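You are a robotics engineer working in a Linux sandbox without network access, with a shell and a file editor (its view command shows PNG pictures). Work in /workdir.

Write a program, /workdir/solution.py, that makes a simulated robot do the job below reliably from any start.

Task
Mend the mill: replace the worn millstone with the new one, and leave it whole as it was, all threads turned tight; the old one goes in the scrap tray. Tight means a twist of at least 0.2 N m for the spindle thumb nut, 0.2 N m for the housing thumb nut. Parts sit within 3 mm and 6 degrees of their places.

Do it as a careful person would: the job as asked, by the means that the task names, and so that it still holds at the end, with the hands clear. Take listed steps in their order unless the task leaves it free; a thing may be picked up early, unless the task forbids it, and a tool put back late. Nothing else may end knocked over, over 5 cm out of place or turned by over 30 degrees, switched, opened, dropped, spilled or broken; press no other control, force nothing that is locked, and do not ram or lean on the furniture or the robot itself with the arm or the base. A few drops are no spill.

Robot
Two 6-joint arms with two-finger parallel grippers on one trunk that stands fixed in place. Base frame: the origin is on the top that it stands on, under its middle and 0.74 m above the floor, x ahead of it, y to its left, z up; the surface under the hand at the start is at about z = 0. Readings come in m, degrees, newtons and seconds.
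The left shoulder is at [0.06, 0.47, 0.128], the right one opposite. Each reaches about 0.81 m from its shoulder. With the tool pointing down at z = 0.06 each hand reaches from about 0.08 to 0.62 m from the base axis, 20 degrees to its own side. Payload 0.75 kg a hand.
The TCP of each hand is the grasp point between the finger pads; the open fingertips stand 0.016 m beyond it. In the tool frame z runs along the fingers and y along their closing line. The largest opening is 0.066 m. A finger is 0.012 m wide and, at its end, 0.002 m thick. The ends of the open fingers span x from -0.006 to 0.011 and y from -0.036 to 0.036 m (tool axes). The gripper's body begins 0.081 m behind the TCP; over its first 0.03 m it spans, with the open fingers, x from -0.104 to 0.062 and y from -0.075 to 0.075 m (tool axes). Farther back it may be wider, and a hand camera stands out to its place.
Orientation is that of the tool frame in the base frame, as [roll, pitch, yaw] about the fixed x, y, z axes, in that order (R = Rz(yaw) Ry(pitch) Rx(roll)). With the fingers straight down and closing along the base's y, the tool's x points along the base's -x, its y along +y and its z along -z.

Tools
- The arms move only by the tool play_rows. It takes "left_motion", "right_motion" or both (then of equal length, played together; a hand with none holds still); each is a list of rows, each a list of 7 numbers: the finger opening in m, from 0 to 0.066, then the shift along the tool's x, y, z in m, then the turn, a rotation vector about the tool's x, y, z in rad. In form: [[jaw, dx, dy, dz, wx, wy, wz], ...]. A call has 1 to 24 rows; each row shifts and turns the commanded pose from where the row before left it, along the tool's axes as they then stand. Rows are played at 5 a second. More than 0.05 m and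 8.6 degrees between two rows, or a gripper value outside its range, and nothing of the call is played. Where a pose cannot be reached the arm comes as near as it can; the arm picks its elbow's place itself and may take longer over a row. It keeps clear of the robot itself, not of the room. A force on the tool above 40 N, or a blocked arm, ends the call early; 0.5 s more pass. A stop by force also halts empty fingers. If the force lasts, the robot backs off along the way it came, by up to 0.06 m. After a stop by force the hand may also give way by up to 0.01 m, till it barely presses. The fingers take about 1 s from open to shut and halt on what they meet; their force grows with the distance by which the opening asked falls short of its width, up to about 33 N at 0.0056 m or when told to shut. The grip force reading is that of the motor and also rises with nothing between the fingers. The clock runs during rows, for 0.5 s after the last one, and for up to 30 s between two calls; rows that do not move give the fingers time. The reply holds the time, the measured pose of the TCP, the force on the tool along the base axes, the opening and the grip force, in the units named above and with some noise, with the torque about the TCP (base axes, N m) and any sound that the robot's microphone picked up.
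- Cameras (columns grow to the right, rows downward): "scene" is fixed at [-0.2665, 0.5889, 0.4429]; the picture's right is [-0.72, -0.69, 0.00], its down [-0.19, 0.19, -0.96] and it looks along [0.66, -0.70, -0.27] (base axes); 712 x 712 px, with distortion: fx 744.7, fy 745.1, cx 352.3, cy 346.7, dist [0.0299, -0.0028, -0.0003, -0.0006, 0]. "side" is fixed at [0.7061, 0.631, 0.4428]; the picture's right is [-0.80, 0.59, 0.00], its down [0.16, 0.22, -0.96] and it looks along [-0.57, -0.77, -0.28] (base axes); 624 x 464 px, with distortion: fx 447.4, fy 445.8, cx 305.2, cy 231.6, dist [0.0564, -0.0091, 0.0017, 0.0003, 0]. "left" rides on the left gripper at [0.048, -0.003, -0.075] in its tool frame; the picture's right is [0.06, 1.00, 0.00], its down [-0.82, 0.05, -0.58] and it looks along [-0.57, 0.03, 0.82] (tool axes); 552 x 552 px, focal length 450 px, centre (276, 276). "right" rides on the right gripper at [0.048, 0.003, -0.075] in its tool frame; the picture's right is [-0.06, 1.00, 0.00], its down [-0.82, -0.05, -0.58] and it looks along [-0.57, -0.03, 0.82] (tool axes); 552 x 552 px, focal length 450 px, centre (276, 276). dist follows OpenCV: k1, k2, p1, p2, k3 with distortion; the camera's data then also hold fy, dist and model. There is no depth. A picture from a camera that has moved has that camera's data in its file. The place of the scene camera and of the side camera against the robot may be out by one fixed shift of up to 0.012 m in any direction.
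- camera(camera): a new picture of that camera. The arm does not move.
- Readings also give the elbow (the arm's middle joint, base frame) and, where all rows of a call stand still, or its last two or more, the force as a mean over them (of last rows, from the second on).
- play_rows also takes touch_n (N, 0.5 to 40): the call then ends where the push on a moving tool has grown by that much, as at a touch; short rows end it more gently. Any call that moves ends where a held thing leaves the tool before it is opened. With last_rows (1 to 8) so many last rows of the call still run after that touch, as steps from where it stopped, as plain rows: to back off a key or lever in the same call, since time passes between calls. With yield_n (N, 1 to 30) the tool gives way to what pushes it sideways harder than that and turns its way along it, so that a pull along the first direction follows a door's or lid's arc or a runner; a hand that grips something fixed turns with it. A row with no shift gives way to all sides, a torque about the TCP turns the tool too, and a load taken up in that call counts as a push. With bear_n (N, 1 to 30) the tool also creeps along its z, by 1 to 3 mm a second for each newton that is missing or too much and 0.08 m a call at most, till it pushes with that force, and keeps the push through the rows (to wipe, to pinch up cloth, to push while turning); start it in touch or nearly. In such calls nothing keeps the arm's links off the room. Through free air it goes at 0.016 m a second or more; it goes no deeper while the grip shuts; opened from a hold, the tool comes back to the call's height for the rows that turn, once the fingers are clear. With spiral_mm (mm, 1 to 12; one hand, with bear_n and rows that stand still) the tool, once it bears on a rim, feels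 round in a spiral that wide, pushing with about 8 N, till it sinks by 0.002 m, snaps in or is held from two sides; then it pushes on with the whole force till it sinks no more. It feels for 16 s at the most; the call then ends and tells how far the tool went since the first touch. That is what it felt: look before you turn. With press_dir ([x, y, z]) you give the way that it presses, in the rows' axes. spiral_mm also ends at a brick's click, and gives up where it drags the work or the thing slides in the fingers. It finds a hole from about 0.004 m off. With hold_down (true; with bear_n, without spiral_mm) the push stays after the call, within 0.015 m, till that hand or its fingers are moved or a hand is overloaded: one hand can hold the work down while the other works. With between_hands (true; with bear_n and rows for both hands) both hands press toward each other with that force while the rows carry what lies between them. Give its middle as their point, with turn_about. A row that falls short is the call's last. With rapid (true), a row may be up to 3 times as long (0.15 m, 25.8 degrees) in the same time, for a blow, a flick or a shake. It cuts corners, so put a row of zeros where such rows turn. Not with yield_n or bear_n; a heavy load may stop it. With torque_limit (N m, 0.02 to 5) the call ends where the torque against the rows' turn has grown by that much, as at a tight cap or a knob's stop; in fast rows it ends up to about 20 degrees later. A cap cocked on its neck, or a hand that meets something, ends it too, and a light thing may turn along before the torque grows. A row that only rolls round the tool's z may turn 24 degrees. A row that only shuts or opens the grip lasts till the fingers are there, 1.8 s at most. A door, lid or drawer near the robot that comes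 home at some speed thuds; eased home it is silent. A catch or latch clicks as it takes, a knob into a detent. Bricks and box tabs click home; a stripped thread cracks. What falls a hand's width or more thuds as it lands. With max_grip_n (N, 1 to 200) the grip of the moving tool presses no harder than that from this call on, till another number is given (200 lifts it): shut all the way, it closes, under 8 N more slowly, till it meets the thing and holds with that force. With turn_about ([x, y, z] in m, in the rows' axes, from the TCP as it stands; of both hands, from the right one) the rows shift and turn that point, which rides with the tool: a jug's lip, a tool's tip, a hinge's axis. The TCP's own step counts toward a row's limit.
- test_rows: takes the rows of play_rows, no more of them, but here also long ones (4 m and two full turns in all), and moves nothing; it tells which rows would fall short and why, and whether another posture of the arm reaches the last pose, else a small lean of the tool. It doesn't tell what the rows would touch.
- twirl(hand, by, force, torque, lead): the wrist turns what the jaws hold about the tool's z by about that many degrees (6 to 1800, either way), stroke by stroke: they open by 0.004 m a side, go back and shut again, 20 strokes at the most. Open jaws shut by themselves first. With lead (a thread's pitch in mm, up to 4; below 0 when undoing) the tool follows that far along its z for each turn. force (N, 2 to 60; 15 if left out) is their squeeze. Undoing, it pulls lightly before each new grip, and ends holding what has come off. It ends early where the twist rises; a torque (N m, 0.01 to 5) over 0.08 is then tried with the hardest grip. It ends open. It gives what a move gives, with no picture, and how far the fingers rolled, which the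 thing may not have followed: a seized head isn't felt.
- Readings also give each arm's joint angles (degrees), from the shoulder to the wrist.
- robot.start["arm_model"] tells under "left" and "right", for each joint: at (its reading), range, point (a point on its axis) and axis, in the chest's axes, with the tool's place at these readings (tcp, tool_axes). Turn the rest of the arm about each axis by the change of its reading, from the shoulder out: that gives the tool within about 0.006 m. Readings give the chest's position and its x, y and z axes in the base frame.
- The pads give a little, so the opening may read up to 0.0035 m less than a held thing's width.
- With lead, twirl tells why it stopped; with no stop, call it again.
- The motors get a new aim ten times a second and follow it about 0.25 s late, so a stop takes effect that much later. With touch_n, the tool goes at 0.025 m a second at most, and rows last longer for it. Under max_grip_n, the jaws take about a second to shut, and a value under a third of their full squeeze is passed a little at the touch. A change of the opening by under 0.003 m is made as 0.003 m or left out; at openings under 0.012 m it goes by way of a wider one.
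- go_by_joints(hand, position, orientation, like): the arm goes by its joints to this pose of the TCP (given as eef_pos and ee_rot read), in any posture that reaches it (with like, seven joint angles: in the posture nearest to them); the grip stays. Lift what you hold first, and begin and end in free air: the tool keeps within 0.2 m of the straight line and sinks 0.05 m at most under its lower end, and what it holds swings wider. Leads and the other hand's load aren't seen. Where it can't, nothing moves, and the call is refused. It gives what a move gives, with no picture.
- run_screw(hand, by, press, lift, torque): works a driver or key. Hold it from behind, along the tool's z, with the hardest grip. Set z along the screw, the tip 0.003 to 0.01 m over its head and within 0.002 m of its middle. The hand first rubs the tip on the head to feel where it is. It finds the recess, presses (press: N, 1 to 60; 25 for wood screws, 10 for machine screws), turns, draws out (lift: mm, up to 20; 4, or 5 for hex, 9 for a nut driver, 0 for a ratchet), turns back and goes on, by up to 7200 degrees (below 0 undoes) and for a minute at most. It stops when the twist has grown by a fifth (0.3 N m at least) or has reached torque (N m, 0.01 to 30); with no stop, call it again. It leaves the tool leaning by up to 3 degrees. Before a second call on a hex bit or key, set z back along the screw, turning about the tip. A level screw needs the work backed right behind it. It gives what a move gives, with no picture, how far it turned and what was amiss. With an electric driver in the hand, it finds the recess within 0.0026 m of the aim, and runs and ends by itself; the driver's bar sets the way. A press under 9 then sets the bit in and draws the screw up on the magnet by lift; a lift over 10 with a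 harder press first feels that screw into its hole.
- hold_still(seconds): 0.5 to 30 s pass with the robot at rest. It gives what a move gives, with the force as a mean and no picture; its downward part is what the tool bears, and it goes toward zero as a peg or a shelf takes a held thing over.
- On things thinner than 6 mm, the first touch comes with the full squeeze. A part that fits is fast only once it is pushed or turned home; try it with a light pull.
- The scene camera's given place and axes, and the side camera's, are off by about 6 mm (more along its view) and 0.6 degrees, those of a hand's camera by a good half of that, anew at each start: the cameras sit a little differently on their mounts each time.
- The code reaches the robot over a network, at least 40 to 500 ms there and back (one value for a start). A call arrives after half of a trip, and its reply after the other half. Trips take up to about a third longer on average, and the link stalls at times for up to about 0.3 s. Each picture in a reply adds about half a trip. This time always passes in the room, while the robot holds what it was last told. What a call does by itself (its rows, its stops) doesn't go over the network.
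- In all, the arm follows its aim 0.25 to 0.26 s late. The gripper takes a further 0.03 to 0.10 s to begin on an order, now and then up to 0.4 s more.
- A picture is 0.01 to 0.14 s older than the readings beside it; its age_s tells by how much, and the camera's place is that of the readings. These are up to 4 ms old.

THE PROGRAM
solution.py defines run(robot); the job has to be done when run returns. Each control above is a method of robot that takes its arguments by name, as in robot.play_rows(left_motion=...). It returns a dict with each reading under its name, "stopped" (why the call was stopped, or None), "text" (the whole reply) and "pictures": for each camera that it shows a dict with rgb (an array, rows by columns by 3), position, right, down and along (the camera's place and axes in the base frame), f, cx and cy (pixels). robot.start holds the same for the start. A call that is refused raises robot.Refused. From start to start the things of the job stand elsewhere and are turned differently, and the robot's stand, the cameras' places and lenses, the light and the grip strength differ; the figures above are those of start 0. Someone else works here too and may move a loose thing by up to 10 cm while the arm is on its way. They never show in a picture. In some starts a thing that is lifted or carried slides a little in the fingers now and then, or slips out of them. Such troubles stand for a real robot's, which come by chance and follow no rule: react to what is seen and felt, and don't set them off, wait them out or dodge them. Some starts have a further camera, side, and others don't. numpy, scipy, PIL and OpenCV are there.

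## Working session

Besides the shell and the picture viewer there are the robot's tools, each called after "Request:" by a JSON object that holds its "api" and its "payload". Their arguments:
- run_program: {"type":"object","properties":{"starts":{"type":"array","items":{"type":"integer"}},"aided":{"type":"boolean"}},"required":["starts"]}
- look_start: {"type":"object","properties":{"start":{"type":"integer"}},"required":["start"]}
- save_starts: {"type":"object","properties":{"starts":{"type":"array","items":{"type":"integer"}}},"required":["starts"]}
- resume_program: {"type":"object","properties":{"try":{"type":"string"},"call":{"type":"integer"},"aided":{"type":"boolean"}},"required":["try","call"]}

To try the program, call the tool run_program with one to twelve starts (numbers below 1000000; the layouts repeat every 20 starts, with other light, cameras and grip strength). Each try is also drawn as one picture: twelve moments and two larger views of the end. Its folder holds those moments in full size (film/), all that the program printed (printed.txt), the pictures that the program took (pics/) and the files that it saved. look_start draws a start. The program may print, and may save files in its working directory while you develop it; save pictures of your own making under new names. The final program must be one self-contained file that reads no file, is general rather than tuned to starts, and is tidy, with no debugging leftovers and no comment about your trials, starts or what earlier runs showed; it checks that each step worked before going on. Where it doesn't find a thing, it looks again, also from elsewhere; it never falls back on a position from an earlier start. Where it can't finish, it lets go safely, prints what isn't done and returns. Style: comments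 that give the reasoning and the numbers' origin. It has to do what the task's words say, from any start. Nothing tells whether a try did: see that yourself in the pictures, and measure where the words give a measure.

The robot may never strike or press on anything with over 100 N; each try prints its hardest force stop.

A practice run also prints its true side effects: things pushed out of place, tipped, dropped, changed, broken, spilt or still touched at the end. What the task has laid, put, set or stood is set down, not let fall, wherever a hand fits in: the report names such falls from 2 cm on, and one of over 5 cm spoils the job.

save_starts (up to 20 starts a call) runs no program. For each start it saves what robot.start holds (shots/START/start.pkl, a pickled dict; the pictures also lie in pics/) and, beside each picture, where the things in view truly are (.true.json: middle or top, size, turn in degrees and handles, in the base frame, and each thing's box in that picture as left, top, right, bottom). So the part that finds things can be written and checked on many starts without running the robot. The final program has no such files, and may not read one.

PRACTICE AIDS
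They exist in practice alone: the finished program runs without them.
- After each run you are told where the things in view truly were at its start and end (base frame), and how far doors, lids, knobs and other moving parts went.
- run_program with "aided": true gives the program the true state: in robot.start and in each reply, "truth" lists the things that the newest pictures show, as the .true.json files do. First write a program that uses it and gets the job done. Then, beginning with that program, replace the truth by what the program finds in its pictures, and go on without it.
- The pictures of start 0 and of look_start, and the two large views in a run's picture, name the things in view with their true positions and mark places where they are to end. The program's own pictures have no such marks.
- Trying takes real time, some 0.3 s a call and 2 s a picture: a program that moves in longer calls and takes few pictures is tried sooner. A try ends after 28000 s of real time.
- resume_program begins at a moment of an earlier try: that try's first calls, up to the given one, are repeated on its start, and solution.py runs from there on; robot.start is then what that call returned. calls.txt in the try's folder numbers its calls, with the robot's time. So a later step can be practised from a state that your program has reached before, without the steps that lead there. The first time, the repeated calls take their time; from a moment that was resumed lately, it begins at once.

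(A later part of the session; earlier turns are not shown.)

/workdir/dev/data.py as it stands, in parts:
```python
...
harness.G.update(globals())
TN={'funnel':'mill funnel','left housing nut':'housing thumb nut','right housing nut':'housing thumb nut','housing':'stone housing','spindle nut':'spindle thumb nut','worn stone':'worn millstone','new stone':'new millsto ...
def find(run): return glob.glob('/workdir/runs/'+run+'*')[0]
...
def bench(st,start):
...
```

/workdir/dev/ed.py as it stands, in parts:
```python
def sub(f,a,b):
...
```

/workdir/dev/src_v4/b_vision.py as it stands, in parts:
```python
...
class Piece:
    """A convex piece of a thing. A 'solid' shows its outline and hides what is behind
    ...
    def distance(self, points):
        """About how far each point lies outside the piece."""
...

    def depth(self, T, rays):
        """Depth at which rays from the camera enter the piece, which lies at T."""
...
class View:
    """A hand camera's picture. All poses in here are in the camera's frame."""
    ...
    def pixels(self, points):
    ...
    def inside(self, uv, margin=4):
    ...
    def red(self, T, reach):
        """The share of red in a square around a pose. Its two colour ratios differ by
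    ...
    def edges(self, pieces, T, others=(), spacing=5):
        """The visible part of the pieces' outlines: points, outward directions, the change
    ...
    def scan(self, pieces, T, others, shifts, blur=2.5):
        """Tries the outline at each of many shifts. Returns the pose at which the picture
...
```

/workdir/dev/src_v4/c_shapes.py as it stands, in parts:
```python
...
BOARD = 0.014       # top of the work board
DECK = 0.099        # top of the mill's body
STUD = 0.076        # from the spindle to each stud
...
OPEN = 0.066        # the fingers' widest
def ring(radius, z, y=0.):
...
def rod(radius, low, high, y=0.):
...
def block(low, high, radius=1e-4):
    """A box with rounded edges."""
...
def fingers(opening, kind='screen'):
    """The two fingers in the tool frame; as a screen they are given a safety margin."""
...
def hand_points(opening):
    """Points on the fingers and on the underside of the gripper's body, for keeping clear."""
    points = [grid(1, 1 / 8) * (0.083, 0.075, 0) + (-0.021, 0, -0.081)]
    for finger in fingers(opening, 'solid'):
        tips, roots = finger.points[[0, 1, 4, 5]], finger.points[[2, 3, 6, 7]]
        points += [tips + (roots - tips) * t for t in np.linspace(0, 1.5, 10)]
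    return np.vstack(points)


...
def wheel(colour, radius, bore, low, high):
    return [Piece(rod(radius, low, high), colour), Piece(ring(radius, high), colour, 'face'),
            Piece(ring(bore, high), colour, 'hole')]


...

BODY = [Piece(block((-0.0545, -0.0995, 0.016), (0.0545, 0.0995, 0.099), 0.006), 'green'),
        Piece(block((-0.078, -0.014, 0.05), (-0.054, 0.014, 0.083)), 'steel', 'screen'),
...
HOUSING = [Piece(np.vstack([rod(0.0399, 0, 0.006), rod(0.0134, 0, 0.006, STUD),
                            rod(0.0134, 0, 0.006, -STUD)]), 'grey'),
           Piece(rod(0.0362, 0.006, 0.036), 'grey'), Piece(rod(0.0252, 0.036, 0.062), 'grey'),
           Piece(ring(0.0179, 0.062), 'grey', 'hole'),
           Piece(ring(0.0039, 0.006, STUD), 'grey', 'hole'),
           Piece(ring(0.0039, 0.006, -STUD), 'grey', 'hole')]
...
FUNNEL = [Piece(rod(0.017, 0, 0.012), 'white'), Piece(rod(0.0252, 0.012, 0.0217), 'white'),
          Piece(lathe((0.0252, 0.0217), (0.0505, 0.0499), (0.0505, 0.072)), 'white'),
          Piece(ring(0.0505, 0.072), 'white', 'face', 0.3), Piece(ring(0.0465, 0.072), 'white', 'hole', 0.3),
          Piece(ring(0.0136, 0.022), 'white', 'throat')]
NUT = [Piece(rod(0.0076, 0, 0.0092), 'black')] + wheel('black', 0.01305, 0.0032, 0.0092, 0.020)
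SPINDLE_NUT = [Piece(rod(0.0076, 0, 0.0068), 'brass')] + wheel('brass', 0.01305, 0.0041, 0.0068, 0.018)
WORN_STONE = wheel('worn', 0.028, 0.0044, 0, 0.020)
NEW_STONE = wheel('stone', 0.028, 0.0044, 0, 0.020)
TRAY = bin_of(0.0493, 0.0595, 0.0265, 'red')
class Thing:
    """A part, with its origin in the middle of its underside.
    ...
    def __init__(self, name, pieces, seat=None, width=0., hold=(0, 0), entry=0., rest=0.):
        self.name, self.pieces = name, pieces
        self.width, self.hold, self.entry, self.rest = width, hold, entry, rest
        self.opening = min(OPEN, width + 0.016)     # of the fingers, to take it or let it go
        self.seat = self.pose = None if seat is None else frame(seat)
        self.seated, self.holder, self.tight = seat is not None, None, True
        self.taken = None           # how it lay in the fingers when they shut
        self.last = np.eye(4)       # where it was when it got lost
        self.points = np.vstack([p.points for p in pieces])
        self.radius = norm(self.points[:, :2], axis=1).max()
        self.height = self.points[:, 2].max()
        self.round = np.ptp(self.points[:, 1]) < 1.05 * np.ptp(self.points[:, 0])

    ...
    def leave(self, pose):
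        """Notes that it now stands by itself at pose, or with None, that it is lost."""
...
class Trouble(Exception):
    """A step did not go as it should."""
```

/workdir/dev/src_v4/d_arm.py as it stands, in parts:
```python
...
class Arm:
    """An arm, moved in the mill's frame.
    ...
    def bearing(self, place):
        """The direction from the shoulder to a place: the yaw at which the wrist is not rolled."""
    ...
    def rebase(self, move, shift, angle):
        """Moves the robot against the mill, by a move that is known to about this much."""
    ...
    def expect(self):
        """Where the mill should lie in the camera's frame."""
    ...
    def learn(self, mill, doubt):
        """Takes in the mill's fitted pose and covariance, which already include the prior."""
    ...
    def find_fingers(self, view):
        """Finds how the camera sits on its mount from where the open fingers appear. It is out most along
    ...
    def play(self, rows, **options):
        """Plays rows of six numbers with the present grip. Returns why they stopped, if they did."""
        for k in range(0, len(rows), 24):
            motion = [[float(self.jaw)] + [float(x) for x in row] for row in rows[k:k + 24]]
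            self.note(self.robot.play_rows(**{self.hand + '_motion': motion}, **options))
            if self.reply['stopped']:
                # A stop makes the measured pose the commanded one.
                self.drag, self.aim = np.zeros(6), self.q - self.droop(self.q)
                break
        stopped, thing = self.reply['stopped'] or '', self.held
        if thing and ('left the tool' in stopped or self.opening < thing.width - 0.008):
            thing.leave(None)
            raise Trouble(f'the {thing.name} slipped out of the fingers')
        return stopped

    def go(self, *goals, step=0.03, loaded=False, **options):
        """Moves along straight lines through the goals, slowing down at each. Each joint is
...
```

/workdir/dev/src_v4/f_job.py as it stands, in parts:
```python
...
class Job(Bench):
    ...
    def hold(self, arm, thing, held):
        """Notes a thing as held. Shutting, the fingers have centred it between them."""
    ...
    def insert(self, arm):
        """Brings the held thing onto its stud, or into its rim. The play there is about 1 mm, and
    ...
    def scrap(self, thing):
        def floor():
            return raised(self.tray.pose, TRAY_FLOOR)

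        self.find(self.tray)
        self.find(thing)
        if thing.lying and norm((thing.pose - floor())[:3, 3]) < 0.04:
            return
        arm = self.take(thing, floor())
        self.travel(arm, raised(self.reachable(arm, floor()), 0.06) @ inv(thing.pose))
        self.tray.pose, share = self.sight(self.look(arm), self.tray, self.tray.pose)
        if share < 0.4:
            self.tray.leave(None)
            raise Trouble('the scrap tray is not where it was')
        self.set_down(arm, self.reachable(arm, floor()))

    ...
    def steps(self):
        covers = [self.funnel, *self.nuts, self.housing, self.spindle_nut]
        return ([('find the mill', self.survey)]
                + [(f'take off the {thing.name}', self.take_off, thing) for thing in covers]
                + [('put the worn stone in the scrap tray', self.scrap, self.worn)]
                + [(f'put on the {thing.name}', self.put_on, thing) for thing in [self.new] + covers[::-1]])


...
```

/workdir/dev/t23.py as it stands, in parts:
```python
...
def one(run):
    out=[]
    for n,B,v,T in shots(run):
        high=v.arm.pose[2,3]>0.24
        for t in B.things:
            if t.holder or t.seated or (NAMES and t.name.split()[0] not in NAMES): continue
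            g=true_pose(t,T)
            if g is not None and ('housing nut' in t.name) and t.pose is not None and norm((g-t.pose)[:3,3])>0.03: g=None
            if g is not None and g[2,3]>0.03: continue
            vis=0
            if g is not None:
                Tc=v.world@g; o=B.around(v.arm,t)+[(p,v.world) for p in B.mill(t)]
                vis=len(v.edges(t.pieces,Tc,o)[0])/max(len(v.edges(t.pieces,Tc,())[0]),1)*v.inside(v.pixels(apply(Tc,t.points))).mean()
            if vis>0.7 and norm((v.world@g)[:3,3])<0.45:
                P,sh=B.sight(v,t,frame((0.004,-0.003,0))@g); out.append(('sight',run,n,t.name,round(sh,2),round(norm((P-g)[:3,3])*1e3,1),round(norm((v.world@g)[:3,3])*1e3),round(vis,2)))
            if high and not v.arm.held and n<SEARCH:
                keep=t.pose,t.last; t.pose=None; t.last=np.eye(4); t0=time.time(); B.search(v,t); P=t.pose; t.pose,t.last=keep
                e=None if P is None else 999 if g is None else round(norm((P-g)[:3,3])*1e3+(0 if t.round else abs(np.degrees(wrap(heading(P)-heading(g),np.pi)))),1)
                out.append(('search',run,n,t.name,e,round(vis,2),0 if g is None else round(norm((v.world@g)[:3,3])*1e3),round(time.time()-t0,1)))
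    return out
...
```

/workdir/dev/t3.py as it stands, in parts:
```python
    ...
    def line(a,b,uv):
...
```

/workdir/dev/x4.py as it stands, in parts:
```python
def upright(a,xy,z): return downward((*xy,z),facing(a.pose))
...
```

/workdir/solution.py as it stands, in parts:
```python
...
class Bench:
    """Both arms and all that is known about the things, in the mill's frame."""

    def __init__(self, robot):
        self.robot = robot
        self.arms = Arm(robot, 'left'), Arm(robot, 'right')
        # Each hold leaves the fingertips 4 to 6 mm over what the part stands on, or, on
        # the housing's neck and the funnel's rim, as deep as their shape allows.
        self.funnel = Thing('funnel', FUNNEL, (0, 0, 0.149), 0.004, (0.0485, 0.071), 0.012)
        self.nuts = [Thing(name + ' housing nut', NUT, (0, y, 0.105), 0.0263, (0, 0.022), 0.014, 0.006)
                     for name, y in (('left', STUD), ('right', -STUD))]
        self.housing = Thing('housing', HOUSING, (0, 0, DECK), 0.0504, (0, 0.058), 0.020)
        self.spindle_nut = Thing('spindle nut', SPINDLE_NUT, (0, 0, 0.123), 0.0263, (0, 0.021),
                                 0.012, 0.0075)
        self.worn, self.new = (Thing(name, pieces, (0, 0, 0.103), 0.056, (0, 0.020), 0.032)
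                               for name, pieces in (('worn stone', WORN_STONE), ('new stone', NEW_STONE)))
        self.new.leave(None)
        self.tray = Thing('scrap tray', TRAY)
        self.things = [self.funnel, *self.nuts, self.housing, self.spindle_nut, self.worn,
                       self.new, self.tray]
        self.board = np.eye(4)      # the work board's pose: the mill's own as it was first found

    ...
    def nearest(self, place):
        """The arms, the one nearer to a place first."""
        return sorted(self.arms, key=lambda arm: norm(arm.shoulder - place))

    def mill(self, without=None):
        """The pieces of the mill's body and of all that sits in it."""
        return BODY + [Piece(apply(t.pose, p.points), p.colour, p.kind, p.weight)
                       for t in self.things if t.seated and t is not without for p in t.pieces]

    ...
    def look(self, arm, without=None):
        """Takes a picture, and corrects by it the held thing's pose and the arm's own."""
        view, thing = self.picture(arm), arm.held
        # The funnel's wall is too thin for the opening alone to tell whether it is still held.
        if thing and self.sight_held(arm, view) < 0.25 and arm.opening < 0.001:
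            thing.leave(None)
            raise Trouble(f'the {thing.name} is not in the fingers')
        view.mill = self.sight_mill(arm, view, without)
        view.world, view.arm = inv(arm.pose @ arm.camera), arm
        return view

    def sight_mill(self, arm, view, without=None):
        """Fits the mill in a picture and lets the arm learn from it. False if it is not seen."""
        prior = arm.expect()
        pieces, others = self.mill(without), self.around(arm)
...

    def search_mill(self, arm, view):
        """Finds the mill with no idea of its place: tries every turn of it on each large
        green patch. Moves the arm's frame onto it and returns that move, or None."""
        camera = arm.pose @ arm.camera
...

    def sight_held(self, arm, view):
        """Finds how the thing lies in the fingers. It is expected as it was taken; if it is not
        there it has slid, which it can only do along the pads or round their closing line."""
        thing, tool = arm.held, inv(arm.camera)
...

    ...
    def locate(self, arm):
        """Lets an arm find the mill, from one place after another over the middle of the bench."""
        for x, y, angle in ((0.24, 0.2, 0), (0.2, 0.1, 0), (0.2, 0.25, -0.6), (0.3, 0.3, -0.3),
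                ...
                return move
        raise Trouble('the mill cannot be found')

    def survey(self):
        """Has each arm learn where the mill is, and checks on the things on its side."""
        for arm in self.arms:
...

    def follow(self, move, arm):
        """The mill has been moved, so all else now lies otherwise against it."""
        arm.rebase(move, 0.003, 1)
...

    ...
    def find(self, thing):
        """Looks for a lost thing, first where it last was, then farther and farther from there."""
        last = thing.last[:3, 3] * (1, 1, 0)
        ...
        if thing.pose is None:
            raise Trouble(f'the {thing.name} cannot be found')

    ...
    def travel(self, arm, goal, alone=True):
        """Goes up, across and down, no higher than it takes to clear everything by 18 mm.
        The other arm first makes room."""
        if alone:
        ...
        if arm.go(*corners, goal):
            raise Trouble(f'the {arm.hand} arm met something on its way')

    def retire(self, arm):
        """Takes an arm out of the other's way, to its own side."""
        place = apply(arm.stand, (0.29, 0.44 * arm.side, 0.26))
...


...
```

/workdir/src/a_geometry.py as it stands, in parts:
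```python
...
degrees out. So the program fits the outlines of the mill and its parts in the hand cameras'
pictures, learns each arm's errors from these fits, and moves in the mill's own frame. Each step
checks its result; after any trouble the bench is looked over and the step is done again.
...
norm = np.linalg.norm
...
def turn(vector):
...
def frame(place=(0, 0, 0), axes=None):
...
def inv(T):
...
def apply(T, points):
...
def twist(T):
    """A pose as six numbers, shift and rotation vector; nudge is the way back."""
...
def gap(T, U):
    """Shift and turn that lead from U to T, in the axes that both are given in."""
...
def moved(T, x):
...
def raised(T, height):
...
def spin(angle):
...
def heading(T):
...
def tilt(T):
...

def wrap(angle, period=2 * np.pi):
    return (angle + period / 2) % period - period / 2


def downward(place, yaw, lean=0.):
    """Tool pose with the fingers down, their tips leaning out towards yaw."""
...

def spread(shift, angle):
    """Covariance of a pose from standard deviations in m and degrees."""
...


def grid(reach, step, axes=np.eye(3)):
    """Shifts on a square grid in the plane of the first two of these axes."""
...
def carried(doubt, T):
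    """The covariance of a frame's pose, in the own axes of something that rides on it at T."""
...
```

View /workdir/dev/m.png

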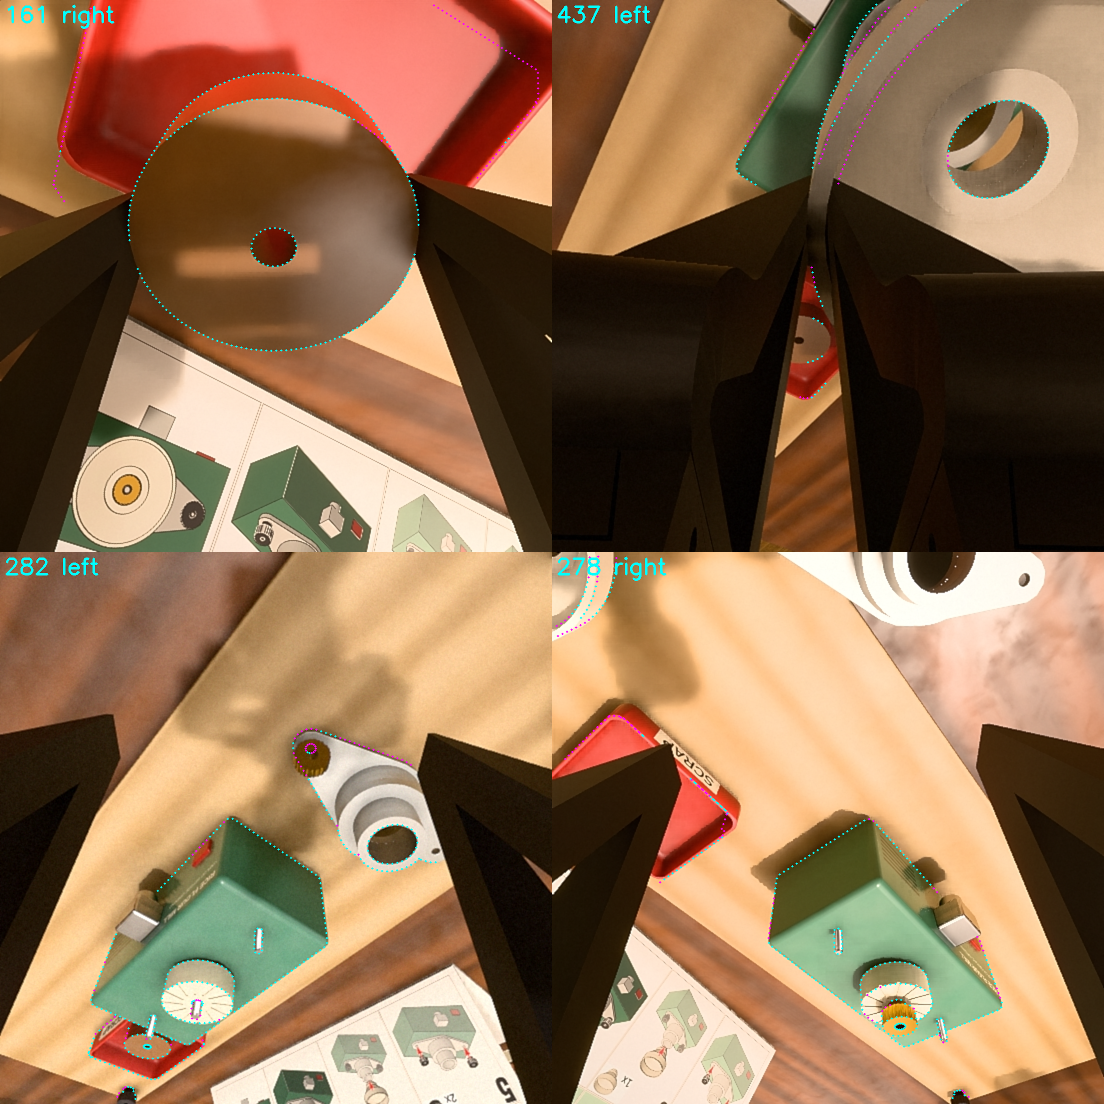

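```bash
cd /workdir/dev && cat ed.py && python3 - <<'E'
from ed import sub
import re
# ---- geometry
sub('a_geometry.py','''def wrap(angle''','''def upright(T):
    return frame(T[:3, 3]) @ spin(heading(T))


def wrap(angle''')
sub('a_geometry.py','''def spread(shift''','''def backed(tool, length):
    return tool @ frame((0, 0, -length))


def spread(shift''')
# ---- shapes
sub('c_shapes.py','''    """Points on the fingers and on the underside of the gripper's body, for keeping clear."""
    points = [grid(1, 1 / 8) * (0.083, 0.075, 0) + (-0.021, 0, -0.081)]
''','''    """Points on the underside of the gripper's body, its camera and its fingers, for keeping clear."""
    points = [grid(1, 1 / 8) * (0.083, 0.075, 0) + (-0.021, 0, -0.081),
              grid(1, 1) * (0.015, 0.025, 0) + (0.051, 0, -0.064)]
''')
sub('c_shapes.py','''    return [Piece(rod(radius, low, high), colour), Piece(ring(radius, high), colour, 'face'),
            Piece(ring(bore, high), colour, 'hole')]
''','''    """A knob or a stone, its bore open at the top and at the very bottom of the thing."""
    return ([Piece(rod(radius, low, high), colour)] + [Piece(ring(radius, z), colour, 'face') for z in (low, high)]
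            + [Piece(ring(bore, z), colour, 'hole') for z in (0, high)])
''')
sub('c_shapes.py','''BODY = [''','''PLANK = Piece(block((-0.14, -0.42, 0), (0.16, 0.42, BOARD)), 'wood', 'screen')
BODY = [''')
sub('c_shapes.py','''        self.last = np.eye(4)       # where it was when it got lost
''','''        self.last = np.eye(4)       # where it was when it got lost
        self.fallen = False
''')
sub('c_shapes.py','''        self.round = np.ptp''','''        self.middle = np.array([0, 0, self.height / 2])
        self.round = np.ptp''')
sub('d_arm.py','''            thing.leave(None)
            raise Trouble(f'the {thing.name} slipped''','''            thing.leave(None)
            thing.fallen = True
            raise Trouble(f'the {thing.name} slipped''')
E
cat > /workdir/src/e_bench.py <<'E'
# ---------------------------------------------------------------- what is where

SKY = frame((0, 0, 1000), np.diag([1., -1, -1]))    # a camera so high that it looks straight down everywhere
# How a thing may come to lie, as tilts in rad: on an edge, on its flank or side, or on its head.
TILTS = (0.2, 0.45, 1., 1.57, 2.15, np.pi)


class Bench:
    """Both arms and all that is known about the things, in the mill's frame."""

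    def __init__(self, robot):
        self.robot = robot
        self.arms = Arm(robot, 'left'), Arm(robot, 'right')
        # Each hold leaves the fingertips 4 to 6 mm over what the part stands on, or, on
        # the housing's neck and the funnel's rim, as deep as their shape allows.
        self.funnel = Thing('funnel', FUNNEL, (0, 0, 0.149), 0.004, (0.0485, 0.071), 0.012)
        self.nuts = [Thing(name + ' housing nut', NUT, (0, y, 0.105), 0.0263, (0, 0.022), 0.014, 0.006)
                     for name, y in (('left', STUD), ('right', -STUD))]
        self.housing = Thing('housing', HOUSING, (0, 0, DECK), 0.0504, (0, 0.058), 0.020)
        self.spindle_nut = Thing('spindle nut', SPINDLE_NUT, (0, 0, 0.123), 0.0263, (0, 0.021),
                                 0.012, 0.0075)
        self.worn, self.new = (Thing(name, pieces, (0, 0, 0.103), 0.056, (0, 0.020), 0.032)
                               for name, pieces in (('worn stone', WORN_STONE), ('new stone', NEW_STONE)))
        self.new.leave(None)
        self.tray = Thing('scrap tray', TRAY)
        self.things = [self.funnel, *self.nuts, self.housing, self.spindle_nut, self.worn,
                       self.new, self.tray]
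        self.board = np.eye(4)      # the work board's pose: the mill's own as it was first found

    def other(self, arm):
        return self.arms[arm is self.arms[0]]

    def nearest(self, place):
        """The arms, the one nearer to a place first."""
        return sorted(self.arms, key=lambda arm: norm(arm.shoulder - place))

    def mill(self, without=None):
        """The pieces of the mill's body and of all that sits in it."""
        return BODY + [t_piece.at(t.pose) for t in self.things if t.seated and t is not without
                       for t_piece in t.pieces]

    def solids(self, without=None):
        """The board and all that stands by itself, as (piece, pose) pairs."""
        pairs = [(PLANK, self.board)] + [(p, np.eye(4)) for p in BODY]
        pairs += [(p, t.pose) for t in self.things if (t.lying or t.seated) and t is not without for p in t.pieces]
        return [(p, T) for p, T in pairs if p.planes is not None]

    def around(self, view, without=None, mill=True):
        """What may hide a thing in a view, as (piece, pose in the camera's frame) pairs."""
        return view.fingers + [(p, view.world) for p in BODY if mill] + [
            (p, view.world @ t.place) for t in self.things
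            if t is not without and (t.lying or t.holder or (mill and t.seated)) for p in t.pieces]

    def level(self, points, without=None):
        """The height of what lies topmost at each of these places."""
        rays = apply(SKY, points * (1, 1, 0)) / SKY[2, 3]
        return np.max([SKY[2, 3] - p.depth(SKY @ T, rays) for p, T in self.solids(without)], 0).clip(0)

    def clearance(self, points, without=None):
        """How near these points come to the table or to anything on it."""
        return min(points[:, 2].min(), *(p.distance(apply(inv(T), points)).min() for p, T in self.solids(without)))

    # ---- seeing the mill and what is held

    def picture(self, arm):
        view = View(self.robot.camera(camera=arm.hand)['pictures'][arm.hand])
        if arm.camera_share < 0.92 and arm.opening > 0.06 and not arm.held:
            arm.find_fingers(view)
        view.fingers = [(p, inv(arm.camera)) for p in fingers(arm.opening)]
        view.world = inv(arm.pose @ arm.camera)
        return view

    def look(self, arm, without=None):
        """Takes a picture, and corrects by it the held thing's pose and the arm's own."""
        view, thing = self.picture(arm), arm.held
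        # The funnel's wall is too thin for the opening alone to tell whether it is still held.
        if thing and self.sight_held(arm, view) < 0.25 and arm.opening < 0.001:
            thing.leave(None)
            raise Trouble(f'the {thing.name} is not in the fingers')
        view.mill = self.sight_mill(arm, view, without)
        view.world = inv(arm.pose @ arm.camera)
        return view

    def sight_mill(self, arm, view, without=None):
        """Fits the mill in a picture and lets the arm learn from it. False if it is not seen."""
        prior = arm.expect()
        pieces, others = self.mill(without), self.around(view, mill=False)
        if without:
            others += [(p, prior @ without.pose) for p in without.pieces]
        doubt = arm.blur(arm.doubt)
        T, after, share, count = view.fit(pieces, prior, doubt, others, prior, (18, 12, 8, 4, 3))
        surprise = twist(inv(prior) @ T)
        odd = surprise @ np.linalg.solve(doubt, surprise) > 25
        # Parts that were put back sit off their seats by their play, so fewer edges agree then.
        refitted = any(t.seated and t.taken is not None for t in self.things)
        if odd or share < (0.52 if refitted else 0.75):
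            # The mill may have slid, or the arm have learnt amiss. A fit with a looser prior
            # is believed if it rests on many edges and is clearly the better.
            doubt = arm.blur(arm.doubt + arm.SLACK)
            starts = T, view.scan(pieces, prior, others, grid(0.02, 0.0015))[0]
            loose = max((view.fit(pieces, start, doubt, others, prior, (24, 18, 12, 8, 4, 3))
                         for start in starts), key=lambda fit: fit[2])
            if loose[2] > max(0 if odd else share + 0.06, 0.5) and loose[3] > 120:
                arm.doubt = arm.doubt + arm.SLACK
                (T, after, share, count), odd = loose, False
        seen = share > 0.5 and count > 30 and not odd
        if seen:
            arm.learn(T, after)
        return seen

    def search_mill(self, arm, view):
        """Finds the mill with no idea of its place: tries every turn of it on each large
        green patch. Moves the arm's frame onto it and returns that move, or None."""
        camera = inv(view.world)
        green = cv2.morphologyEx((view.shades[..., 1] < -0.12).astype(np.uint8),
                                 cv2.MORPH_OPEN, np.ones((5, 5)))
        _, _, stats, middles = cv2.connectedComponentsWithStats(green)
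        pieces, tries = self.mill(), []
        for k in 1 + np.argsort(-stats[1:, cv2.CC_STAT_AREA])[:3]:
            ray = camera[:3, :3] @ view.rays(middles[k])
            place = camera[:3, 3] + ray * (0.075 - camera[2, 3]) / min(ray[2], -1e-3)
            if stats[k, cv2.CC_STAT_AREA] > 1500 and norm(place - arm.shoulder) < 0.9:
                tries += [view.scan(pieces, view.world @ frame((*place[:2], 0)) @ spin(yaw), view.fingers,
                                    grid(0.08, 0.004, view.world), blur=5)
                          for yaw in np.radians(np.arange(-90, 90, 6))]
        fits = [view.fit(pieces, T, spread(0.03, 6), view.fingers, reaches=(24, 16, 12, 8, 4, 3))
                for T, _ in sorted(tries, key=lambda t: -t[1])[:5]]
        fits = [f for f in fits if f[2] > 0.58 and f[3] > 120]
        if not fits:
            return None
        T = max(fits, key=lambda f: f[2])[0]
        if abs(heading(camera @ T)) > np.pi / 2:    # it looks the same when turned half round
            T = T @ spin(np.pi)
        move = inv(frame((*(camera @ T)[:2, 3], 0)) @ spin(heading(camera @ T)))
        arm.rebase(move, 0.05, 10)
        prior = arm.expect()
        arm.learn(*view.fit(pieces, T, arm.blur(arm.doubt), view.fingers, prior, (4, 3))[:2])
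        arm.doubt = arm.doubt + arm.SLACK       # a view from this far can be a degree out
        return move

    def sight_held(self, arm, view):
        """Finds how the thing lies in the fingers. It is expected as it was taken; if it is not
        there it has slid, which it can only do along the pads or round their closing line."""
        thing, tool = arm.held, inv(arm.camera)
        others = self.around(view, thing)
        loose = (0.003, 4) if thing.hold[0] else (0.0012, 1.5)
        fit = view.fit(thing.pieces, tool @ thing.taken, carried(spread(*loose), thing.taken),
                       others, reaches=(16, 8, 4, 3))
        if fit[2] < 0.6:
            along = grid(0.012, 0.001, tool[:3, [0, 2]])
            starts = [view.scan(thing.pieces, tool @ frame(axes=turn((0, angle, 0))) @ thing.taken,
                                others, along) for angle in np.radians(np.arange(-32, 33, 8))]
            doubt = carried(spread((0.005, 0.001, 0.005), (3, 8, 3)), thing.taken)
            other = max((view.fit(thing.pieces, T, doubt, others, reaches=(16, 8, 4, 3))
                         for T, _ in sorted(starts, key=lambda s: -s[1])[:3]), key=lambda f: f[2])
            if other[2] > max(fit[2] + 0.12, 0.45):
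                fit, thing.taken = other, arm.camera @ other[0]
        if fit[2] > 0.35:
            thing.pose = arm.camera @ fit[0]
        return fit[2]

    # ---- seeing the things that lie about

    def grounded(self, view, thing, pose):
        """Slides a pose along the line of sight till the thing rests on what is under it."""
        points = apply(pose, thing.points)
        low = points[points[:, 2] < points[:, 2].min() + 0.002]
        ray = apply(pose, thing.middle) - inv(view.world)[:3, 3]
        return frame(ray / ray[2] * (np.median(self.level(low[::4], thing)) - low[:, 2].min())) @ pose

    def postures(self, view, thing, pose):
        """The thing at this place, tipped every way. Only a nut can be set right from its head."""
        yield self.grounded(view, thing, pose := frame(apply(pose, thing.middle) - thing.middle) @ spin(heading(pose)))
        for angle in TILTS if thing.rest else TILTS[:4]:
            for way in np.linspace(0, 2 * np.pi, 1 + int(12 * np.sin(angle) ** 0.5), endpoint=False):
                tipped = frame(thing.middle, turn((angle * np.cos(way), angle * np.sin(way), 0)))
                yield self.grounded(view, thing, pose @ tipped @ frame(-thing.middle))

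    def sight(self, view, thing, guess, reach=0.012):
        """Looks for a thing within reach of a guess, and if it fits badly there, in other postures
        too. Returns its pose and the share of its outline that was found."""
        others, shifts = self.around(view, thing), grid(reach, reach / 12, view.world)
        twirl = 0.1 if thing.round else 8
        flat, free = spread((0.005, 0.005, 0.001), (0.5, 0.5, twirl)), spread(0.005, (8, 8, twirl))

        def fitted(T, doubt):
            T, _, share, count = view.fit(thing.pieces, T, doubt, others)
            return inv(view.world) @ T, share * (count > 20)

        start = view.scan(thing.pieces, view.world @ guess, others, shifts)[0]
        pose, share = fitted(start, flat if tilt(guess) < 0.01 else free)
        if share < 0.8 and thing is not self.tray:
            starts = [view.scan(thing.pieces, view.world @ T, others, shifts)
                      for T in self.postures(view, thing, guess)]
            starts = [starts[0], (start, 0)] + sorted(starts[1:], key=lambda s: -s[1])[:4]
            other = max((fitted(T, free) for T, _ in starts), key=lambda f: f[1])
            if other[1] > max(share + 0.1, 0.6):
                pose, share = other
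        return upright(pose) if tilt(pose) < np.radians(3) else pose, share

    def shown(self, view, thing, pose):
        """The share of a thing's outline that a view would show."""
        T = view.world @ pose
        free, whole = (len(view.edges(thing.pieces, T, o)[0]) for o in (self.around(view, thing), ()))
        return free / max(whole, 1) * view.inside(view.pixels(apply(T, thing.points))).mean()

    def plausible(self, view, thing, pose):
        """A find has to be mostly in view, and must neither hover nor lie within something else."""
        if self.shown(view, thing, pose) < 0.6:
            return False
        if thing is self.tray:
            return view.red(view.world @ pose, 0.043) > 0.35
        points = apply(pose, thing.points)
        core = (points + apply(pose, thing.middle)) / 2
        return self.clearance(core, thing) > -0.002 and self.clearance(points, thing) < 0.008

    def search(self, view, thing):
        """Poses that a thing may have in a view, the likeliest first. Its upright outline is tried all
        over the bench and the mill's top; blurred, that fits a tipped thing fairly well too."""
        tiles = np.vstack([apply(self.board, [t + (0, 0, BOARD) for t in grid(0.5, 0.05) if abs(t[0]) < 0.26]),
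                           [(x, y, DECK) for x in (-0.025, 0.025) for y in (-0.075, -0.025, 0.025, 0.075)]])
        tiles = tiles[view.inside(view.pixels(apply(view.world, tiles)), -20)]
        if thing is self.tray:
            tiles = [tile for tile in tiles if view.red(view.world @ frame(tile), 0.035) > 0.3]
        turns = [0] if thing.round else np.radians(np.arange(-90, 90, 12))
        shifts, blur = grid(0.026, 0.002, view.world), round(np.clip(100 * thing.radius, 2, 4))
        tries = [view.scan(thing.pieces, view.world @ frame(tile) @ spin(heading(thing.last) + angle),
                           view.fingers, shifts, blur) for tile in tiles for angle in turns]
        guesses = []
        for T, _ in sorted(tries, key=lambda t: -t[1])[:40]:
            pose = self.grounded(view, thing, inv(view.world) @ T)
            if all(norm(gap(pose, g) / (1, 1, 1, 1, 1, 20)) > 0.012 for g in guesses) and len(guesses) < 8:
                if self.shown(view, thing, pose) > 0.5:
                    guesses.append(pose)
        finds = sorted((self.sight(view, thing, guess) for guess in guesses), key=lambda f: -f[1])
        return [pose for pose, share in finds if share > 0.62 and self.plausible(view, thing, pose)]

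    def spot(self, view, thing):
        """Searches a view for a lost thing. A find counts once a nearer view from another side bears it out."""
        for guess in self.search(view, thing)[:3]:
            place = apply(guess, thing.middle)
            arm = self.nearest(place)[0]
            near = self.overlook(arm, place, 0.35 * arm.side, 0.12 + thing.radius)
            pose, share = self.sight(near, thing, guess, 0.02)
            if share > 0.62 and self.plausible(near, thing, pose):
                return thing.leave(pose)

    def overlook(self, arm, place, angle=0., height=0.26, leans=(0, 0.2, -0.25, 0.4, -0.5, 0.6)):
        """Looks at a place from this height, or from over everything, so that it shows in
        the upper half of the picture, which the fingers leave free."""
        arm.jaw = OPEN
        for level, lean in itertools.product((height, 0.21, 0.26), leans):
            tool = downward((0, 0, max(level, height)), arm.bearing(place) + angle, lean)
            camera = tool @ arm.camera
            ray = camera[:3, :3] @ (0, -0.25, 1)
            tool[:3, 3] += place - camera[:3, 3] - ray * (place[2] - camera[2, 3]) / ray[2]
            if arm.reaches(tool) and self.clearance(apply(tool, hand_points(OPEN))) > 0.02:
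                self.travel(arm, tool)
                break
        return self.look(arm)

    def find(self, thing):
        """Looks for a lost thing, first where it last was, then farther and farther from there."""
        last = np.r_[thing.last[:2, 3], BOARD]
        places = apply(self.board, [(x, y, BOARD) for x in (-0.18, -0.06, 0.06, 0.18)
                                    for y in np.linspace(-0.42, 0.42, 7)])
        views = [(place, angle) for angle in (0, 0.9) for place in [last, *places]]
        for place, angle in sorted(views, key=lambda v: norm(v[0] - last) + 0.1 * v[1]):
            if thing.pose is None:
                arm = self.nearest(place)[0]
                self.spot(self.overlook(arm, place, angle * arm.side), thing)
        if thing.pose is None:
            raise Trouble(f'the {thing.name} cannot be found')

    def locate(self, arm):
        """Lets an arm find the mill, from one place after another over the middle of the bench."""
        for x, y, angle in ((0.24, 0.2, 0), (0.2, 0.1, 0), (0.2, 0.25, -0.6), (0.3, 0.3, -0.3),
                            (0.22, 0.38, 0.6), (0.15, 0.25, 0)):
            place = apply(arm.stand, (x, y * arm.side, 0.33))
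            self.travel(arm, downward(place, arm.bearing(place) + angle * arm.side))
            move = self.search_mill(arm, self.picture(arm))
            if move is not None:
                return move
        raise Trouble('the mill cannot be found')

    def follow(self, move, arm):
        """The mill has been moved, so all else now lies otherwise against it."""
        arm.rebase(move, 0.003, 1)
        self.board = move @ self.board
        for thing in self.things:
            thing.last = move @ thing.last
            if thing.lying:
                thing.pose = move @ thing.pose

    def survey(self):
        """Has each arm learn where the mill is, and checks on the things on its side."""
        for arm in self.arms:
            if not (arm.sees_mill and self.overlook(arm, (0, 0, DECK), leans=(0.4, 0.2)).mill):
                move = self.locate(arm)
                if arm.sees_mill:
                    self.follow(move, self.other(arm))
                arm.sees_mill = True
                self.overlook(arm, (0, 0, DECK), leans=(0.4, 0.2))
        for arm, (x, y) in itertools.product(self.arms, ((-0.08, 0.19), (0.06, 0.28))):
            view = self.overlook(arm, apply(self.board, (x, y * arm.side, BOARD)))
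            for thing in self.things:
                if thing.lying and self.shown(view, thing, thing.pose) > 0.9:
                    if self.sight(view, thing, thing.pose)[1] < 0.45:
                        thing.leave(None)
                if thing.pose is None:
                    self.spot(view, thing)
        for thing in self.things:
            self.find(thing)

    # ---- keeping clear

    def travel(self, arm, goal, alone=True):
        """Goes up, across and down, no higher than it takes to clear everything by 18 mm.
        The other arm first makes room."""
        if alone:
            self.retire(self.other(arm))
        points = hand_points(max(arm.opening, arm.jaw))
        if arm.held:
            points = np.vstack([points, apply(arm.held.pose, arm.held.points[::3])])
        here = arm.pose
        for height in min(here[2, 3], goal[2, 3]) + np.arange(0, 0.3, 0.01):
            begin, end = (raised(T, max(height - T[2, 3], 0)) for T in (here, goal))
            way = gap(end, begin)
            marks = np.linspace(0, 1, int(norm(way[:3]) / 0.02 + norm(way[3:]) / 0.3) + 2)
            if height > 0.315 or all(self.clearance(apply(moved(begin, t * way), points)) > 0.018
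                                     for t in marks):
                break
        corners = [T for T, U in ((begin, here), (end, goal)) if T[2, 3] > U[2, 3] + 0.002]
        if arm.go(*corners, goal):
            raise Trouble(f'the {arm.hand} arm met something on its way')

    def retire(self, arm):
        """Takes an arm out of the other's way, to its own side."""
        place = apply(arm.stand, (0.29, 0.44 * arm.side, 0.26))
        if norm((arm.pose[:3, 3] - place)[:2]) > 0.05 or arm.pose[2, 3] < 0.2:
            place[2] = np.clip(arm.pose[2, 3], 0.22, 0.33)
            self.travel(arm, downward(place, arm.bearing(place)), alone=False)

E
python3 - <<'E'
import sys; sys.path.insert(0,'/workdir/dev')
from ed import sub
sub('e_bench.py','''        return BODY + [t_piece.at(t.pose) for t in self.things if t.seated and t is not without
                       for t_piece in t.pieces]''','''        return BODY + [Piece(apply(t.pose, p.points), p.colour, p.kind, p.weight)
                       for t in self.things if t.seated and t is not without for p in t.pieces]''')
sub('e_bench.py','''        yield self.grounded(view, thing, pose := frame(apply(pose, thing.middle) - thing.middle) @ spin(heading(pose)))
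''','''        pose = frame(apply(pose, thing.middle) - thing.middle) @ spin(heading(pose))
        yield self.grounded(view, thing, pose)
''')
E
grep -n 'around(\|\.arm\b' /workdir/dev/{data,show,replay,mock,xd}.py | cut -c1-90
```

```text
def sub(f,a,b):
    f='/workdir/src/'+f; s=open(f).read(); assert s.count(a)==1,(f,a,s.count(a)); open(f,'w').write(s.replace(a,b))
/workdir/dev/data.py:34:                B=bench(o,start); a=B.arms[h=='right']; v=View(r['
/workdir/dev/show.py:13:    items=[(B.mill(),W,B.around(a))]
/workdir/dev/show.py:15:        if not t.seated and t.pose is not None: items.append((t.pi
/workdir/dev/replay.py:31:            p=a.pose; ok=B.sight_mill(a,v); v.world,v.arm=inv(a.
```

```bash
cd /workdir && wc -l src/* && grep -n 'def ' src/e_bench.py | wc -l && grep -n 'PLANK\|fallen\|def backed\|def upright\|self.middle' src/*.py | cut -c1-110 && cmp src/f_job.py dev/src_v4/f_job.py && echo f_job unchanged
```

```text
  114 src/a_geometry.py
  196 src/b_vision.py
  139 src/c_shapes.py
  239 src/d_arm.py
  344 src/e_bench.py
  402 src/f_job.py
 1434 total
28
src/a_geometry.py:80:def upright(T):
src/a_geometry.py:93:def backed(tool, length):
src/c_shapes.py:72:PLANK = Piece(block((-0.14, -0.42, 0), (0.16, 0.42, BOARD)), 'wood', 'screen')
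src/c_shapes.py:111:        self.fallen = False
src/c_shapes.py:115:        self.middle = np.array([0, 0, self.height / 2])
src/d_arm.py:185:            thing.fallen = True
src/e_bench.py:44:        pairs = [(PLANK, self.board)] + [(p, np.eye(4)) for p in BODY]
f_job unchanged
```

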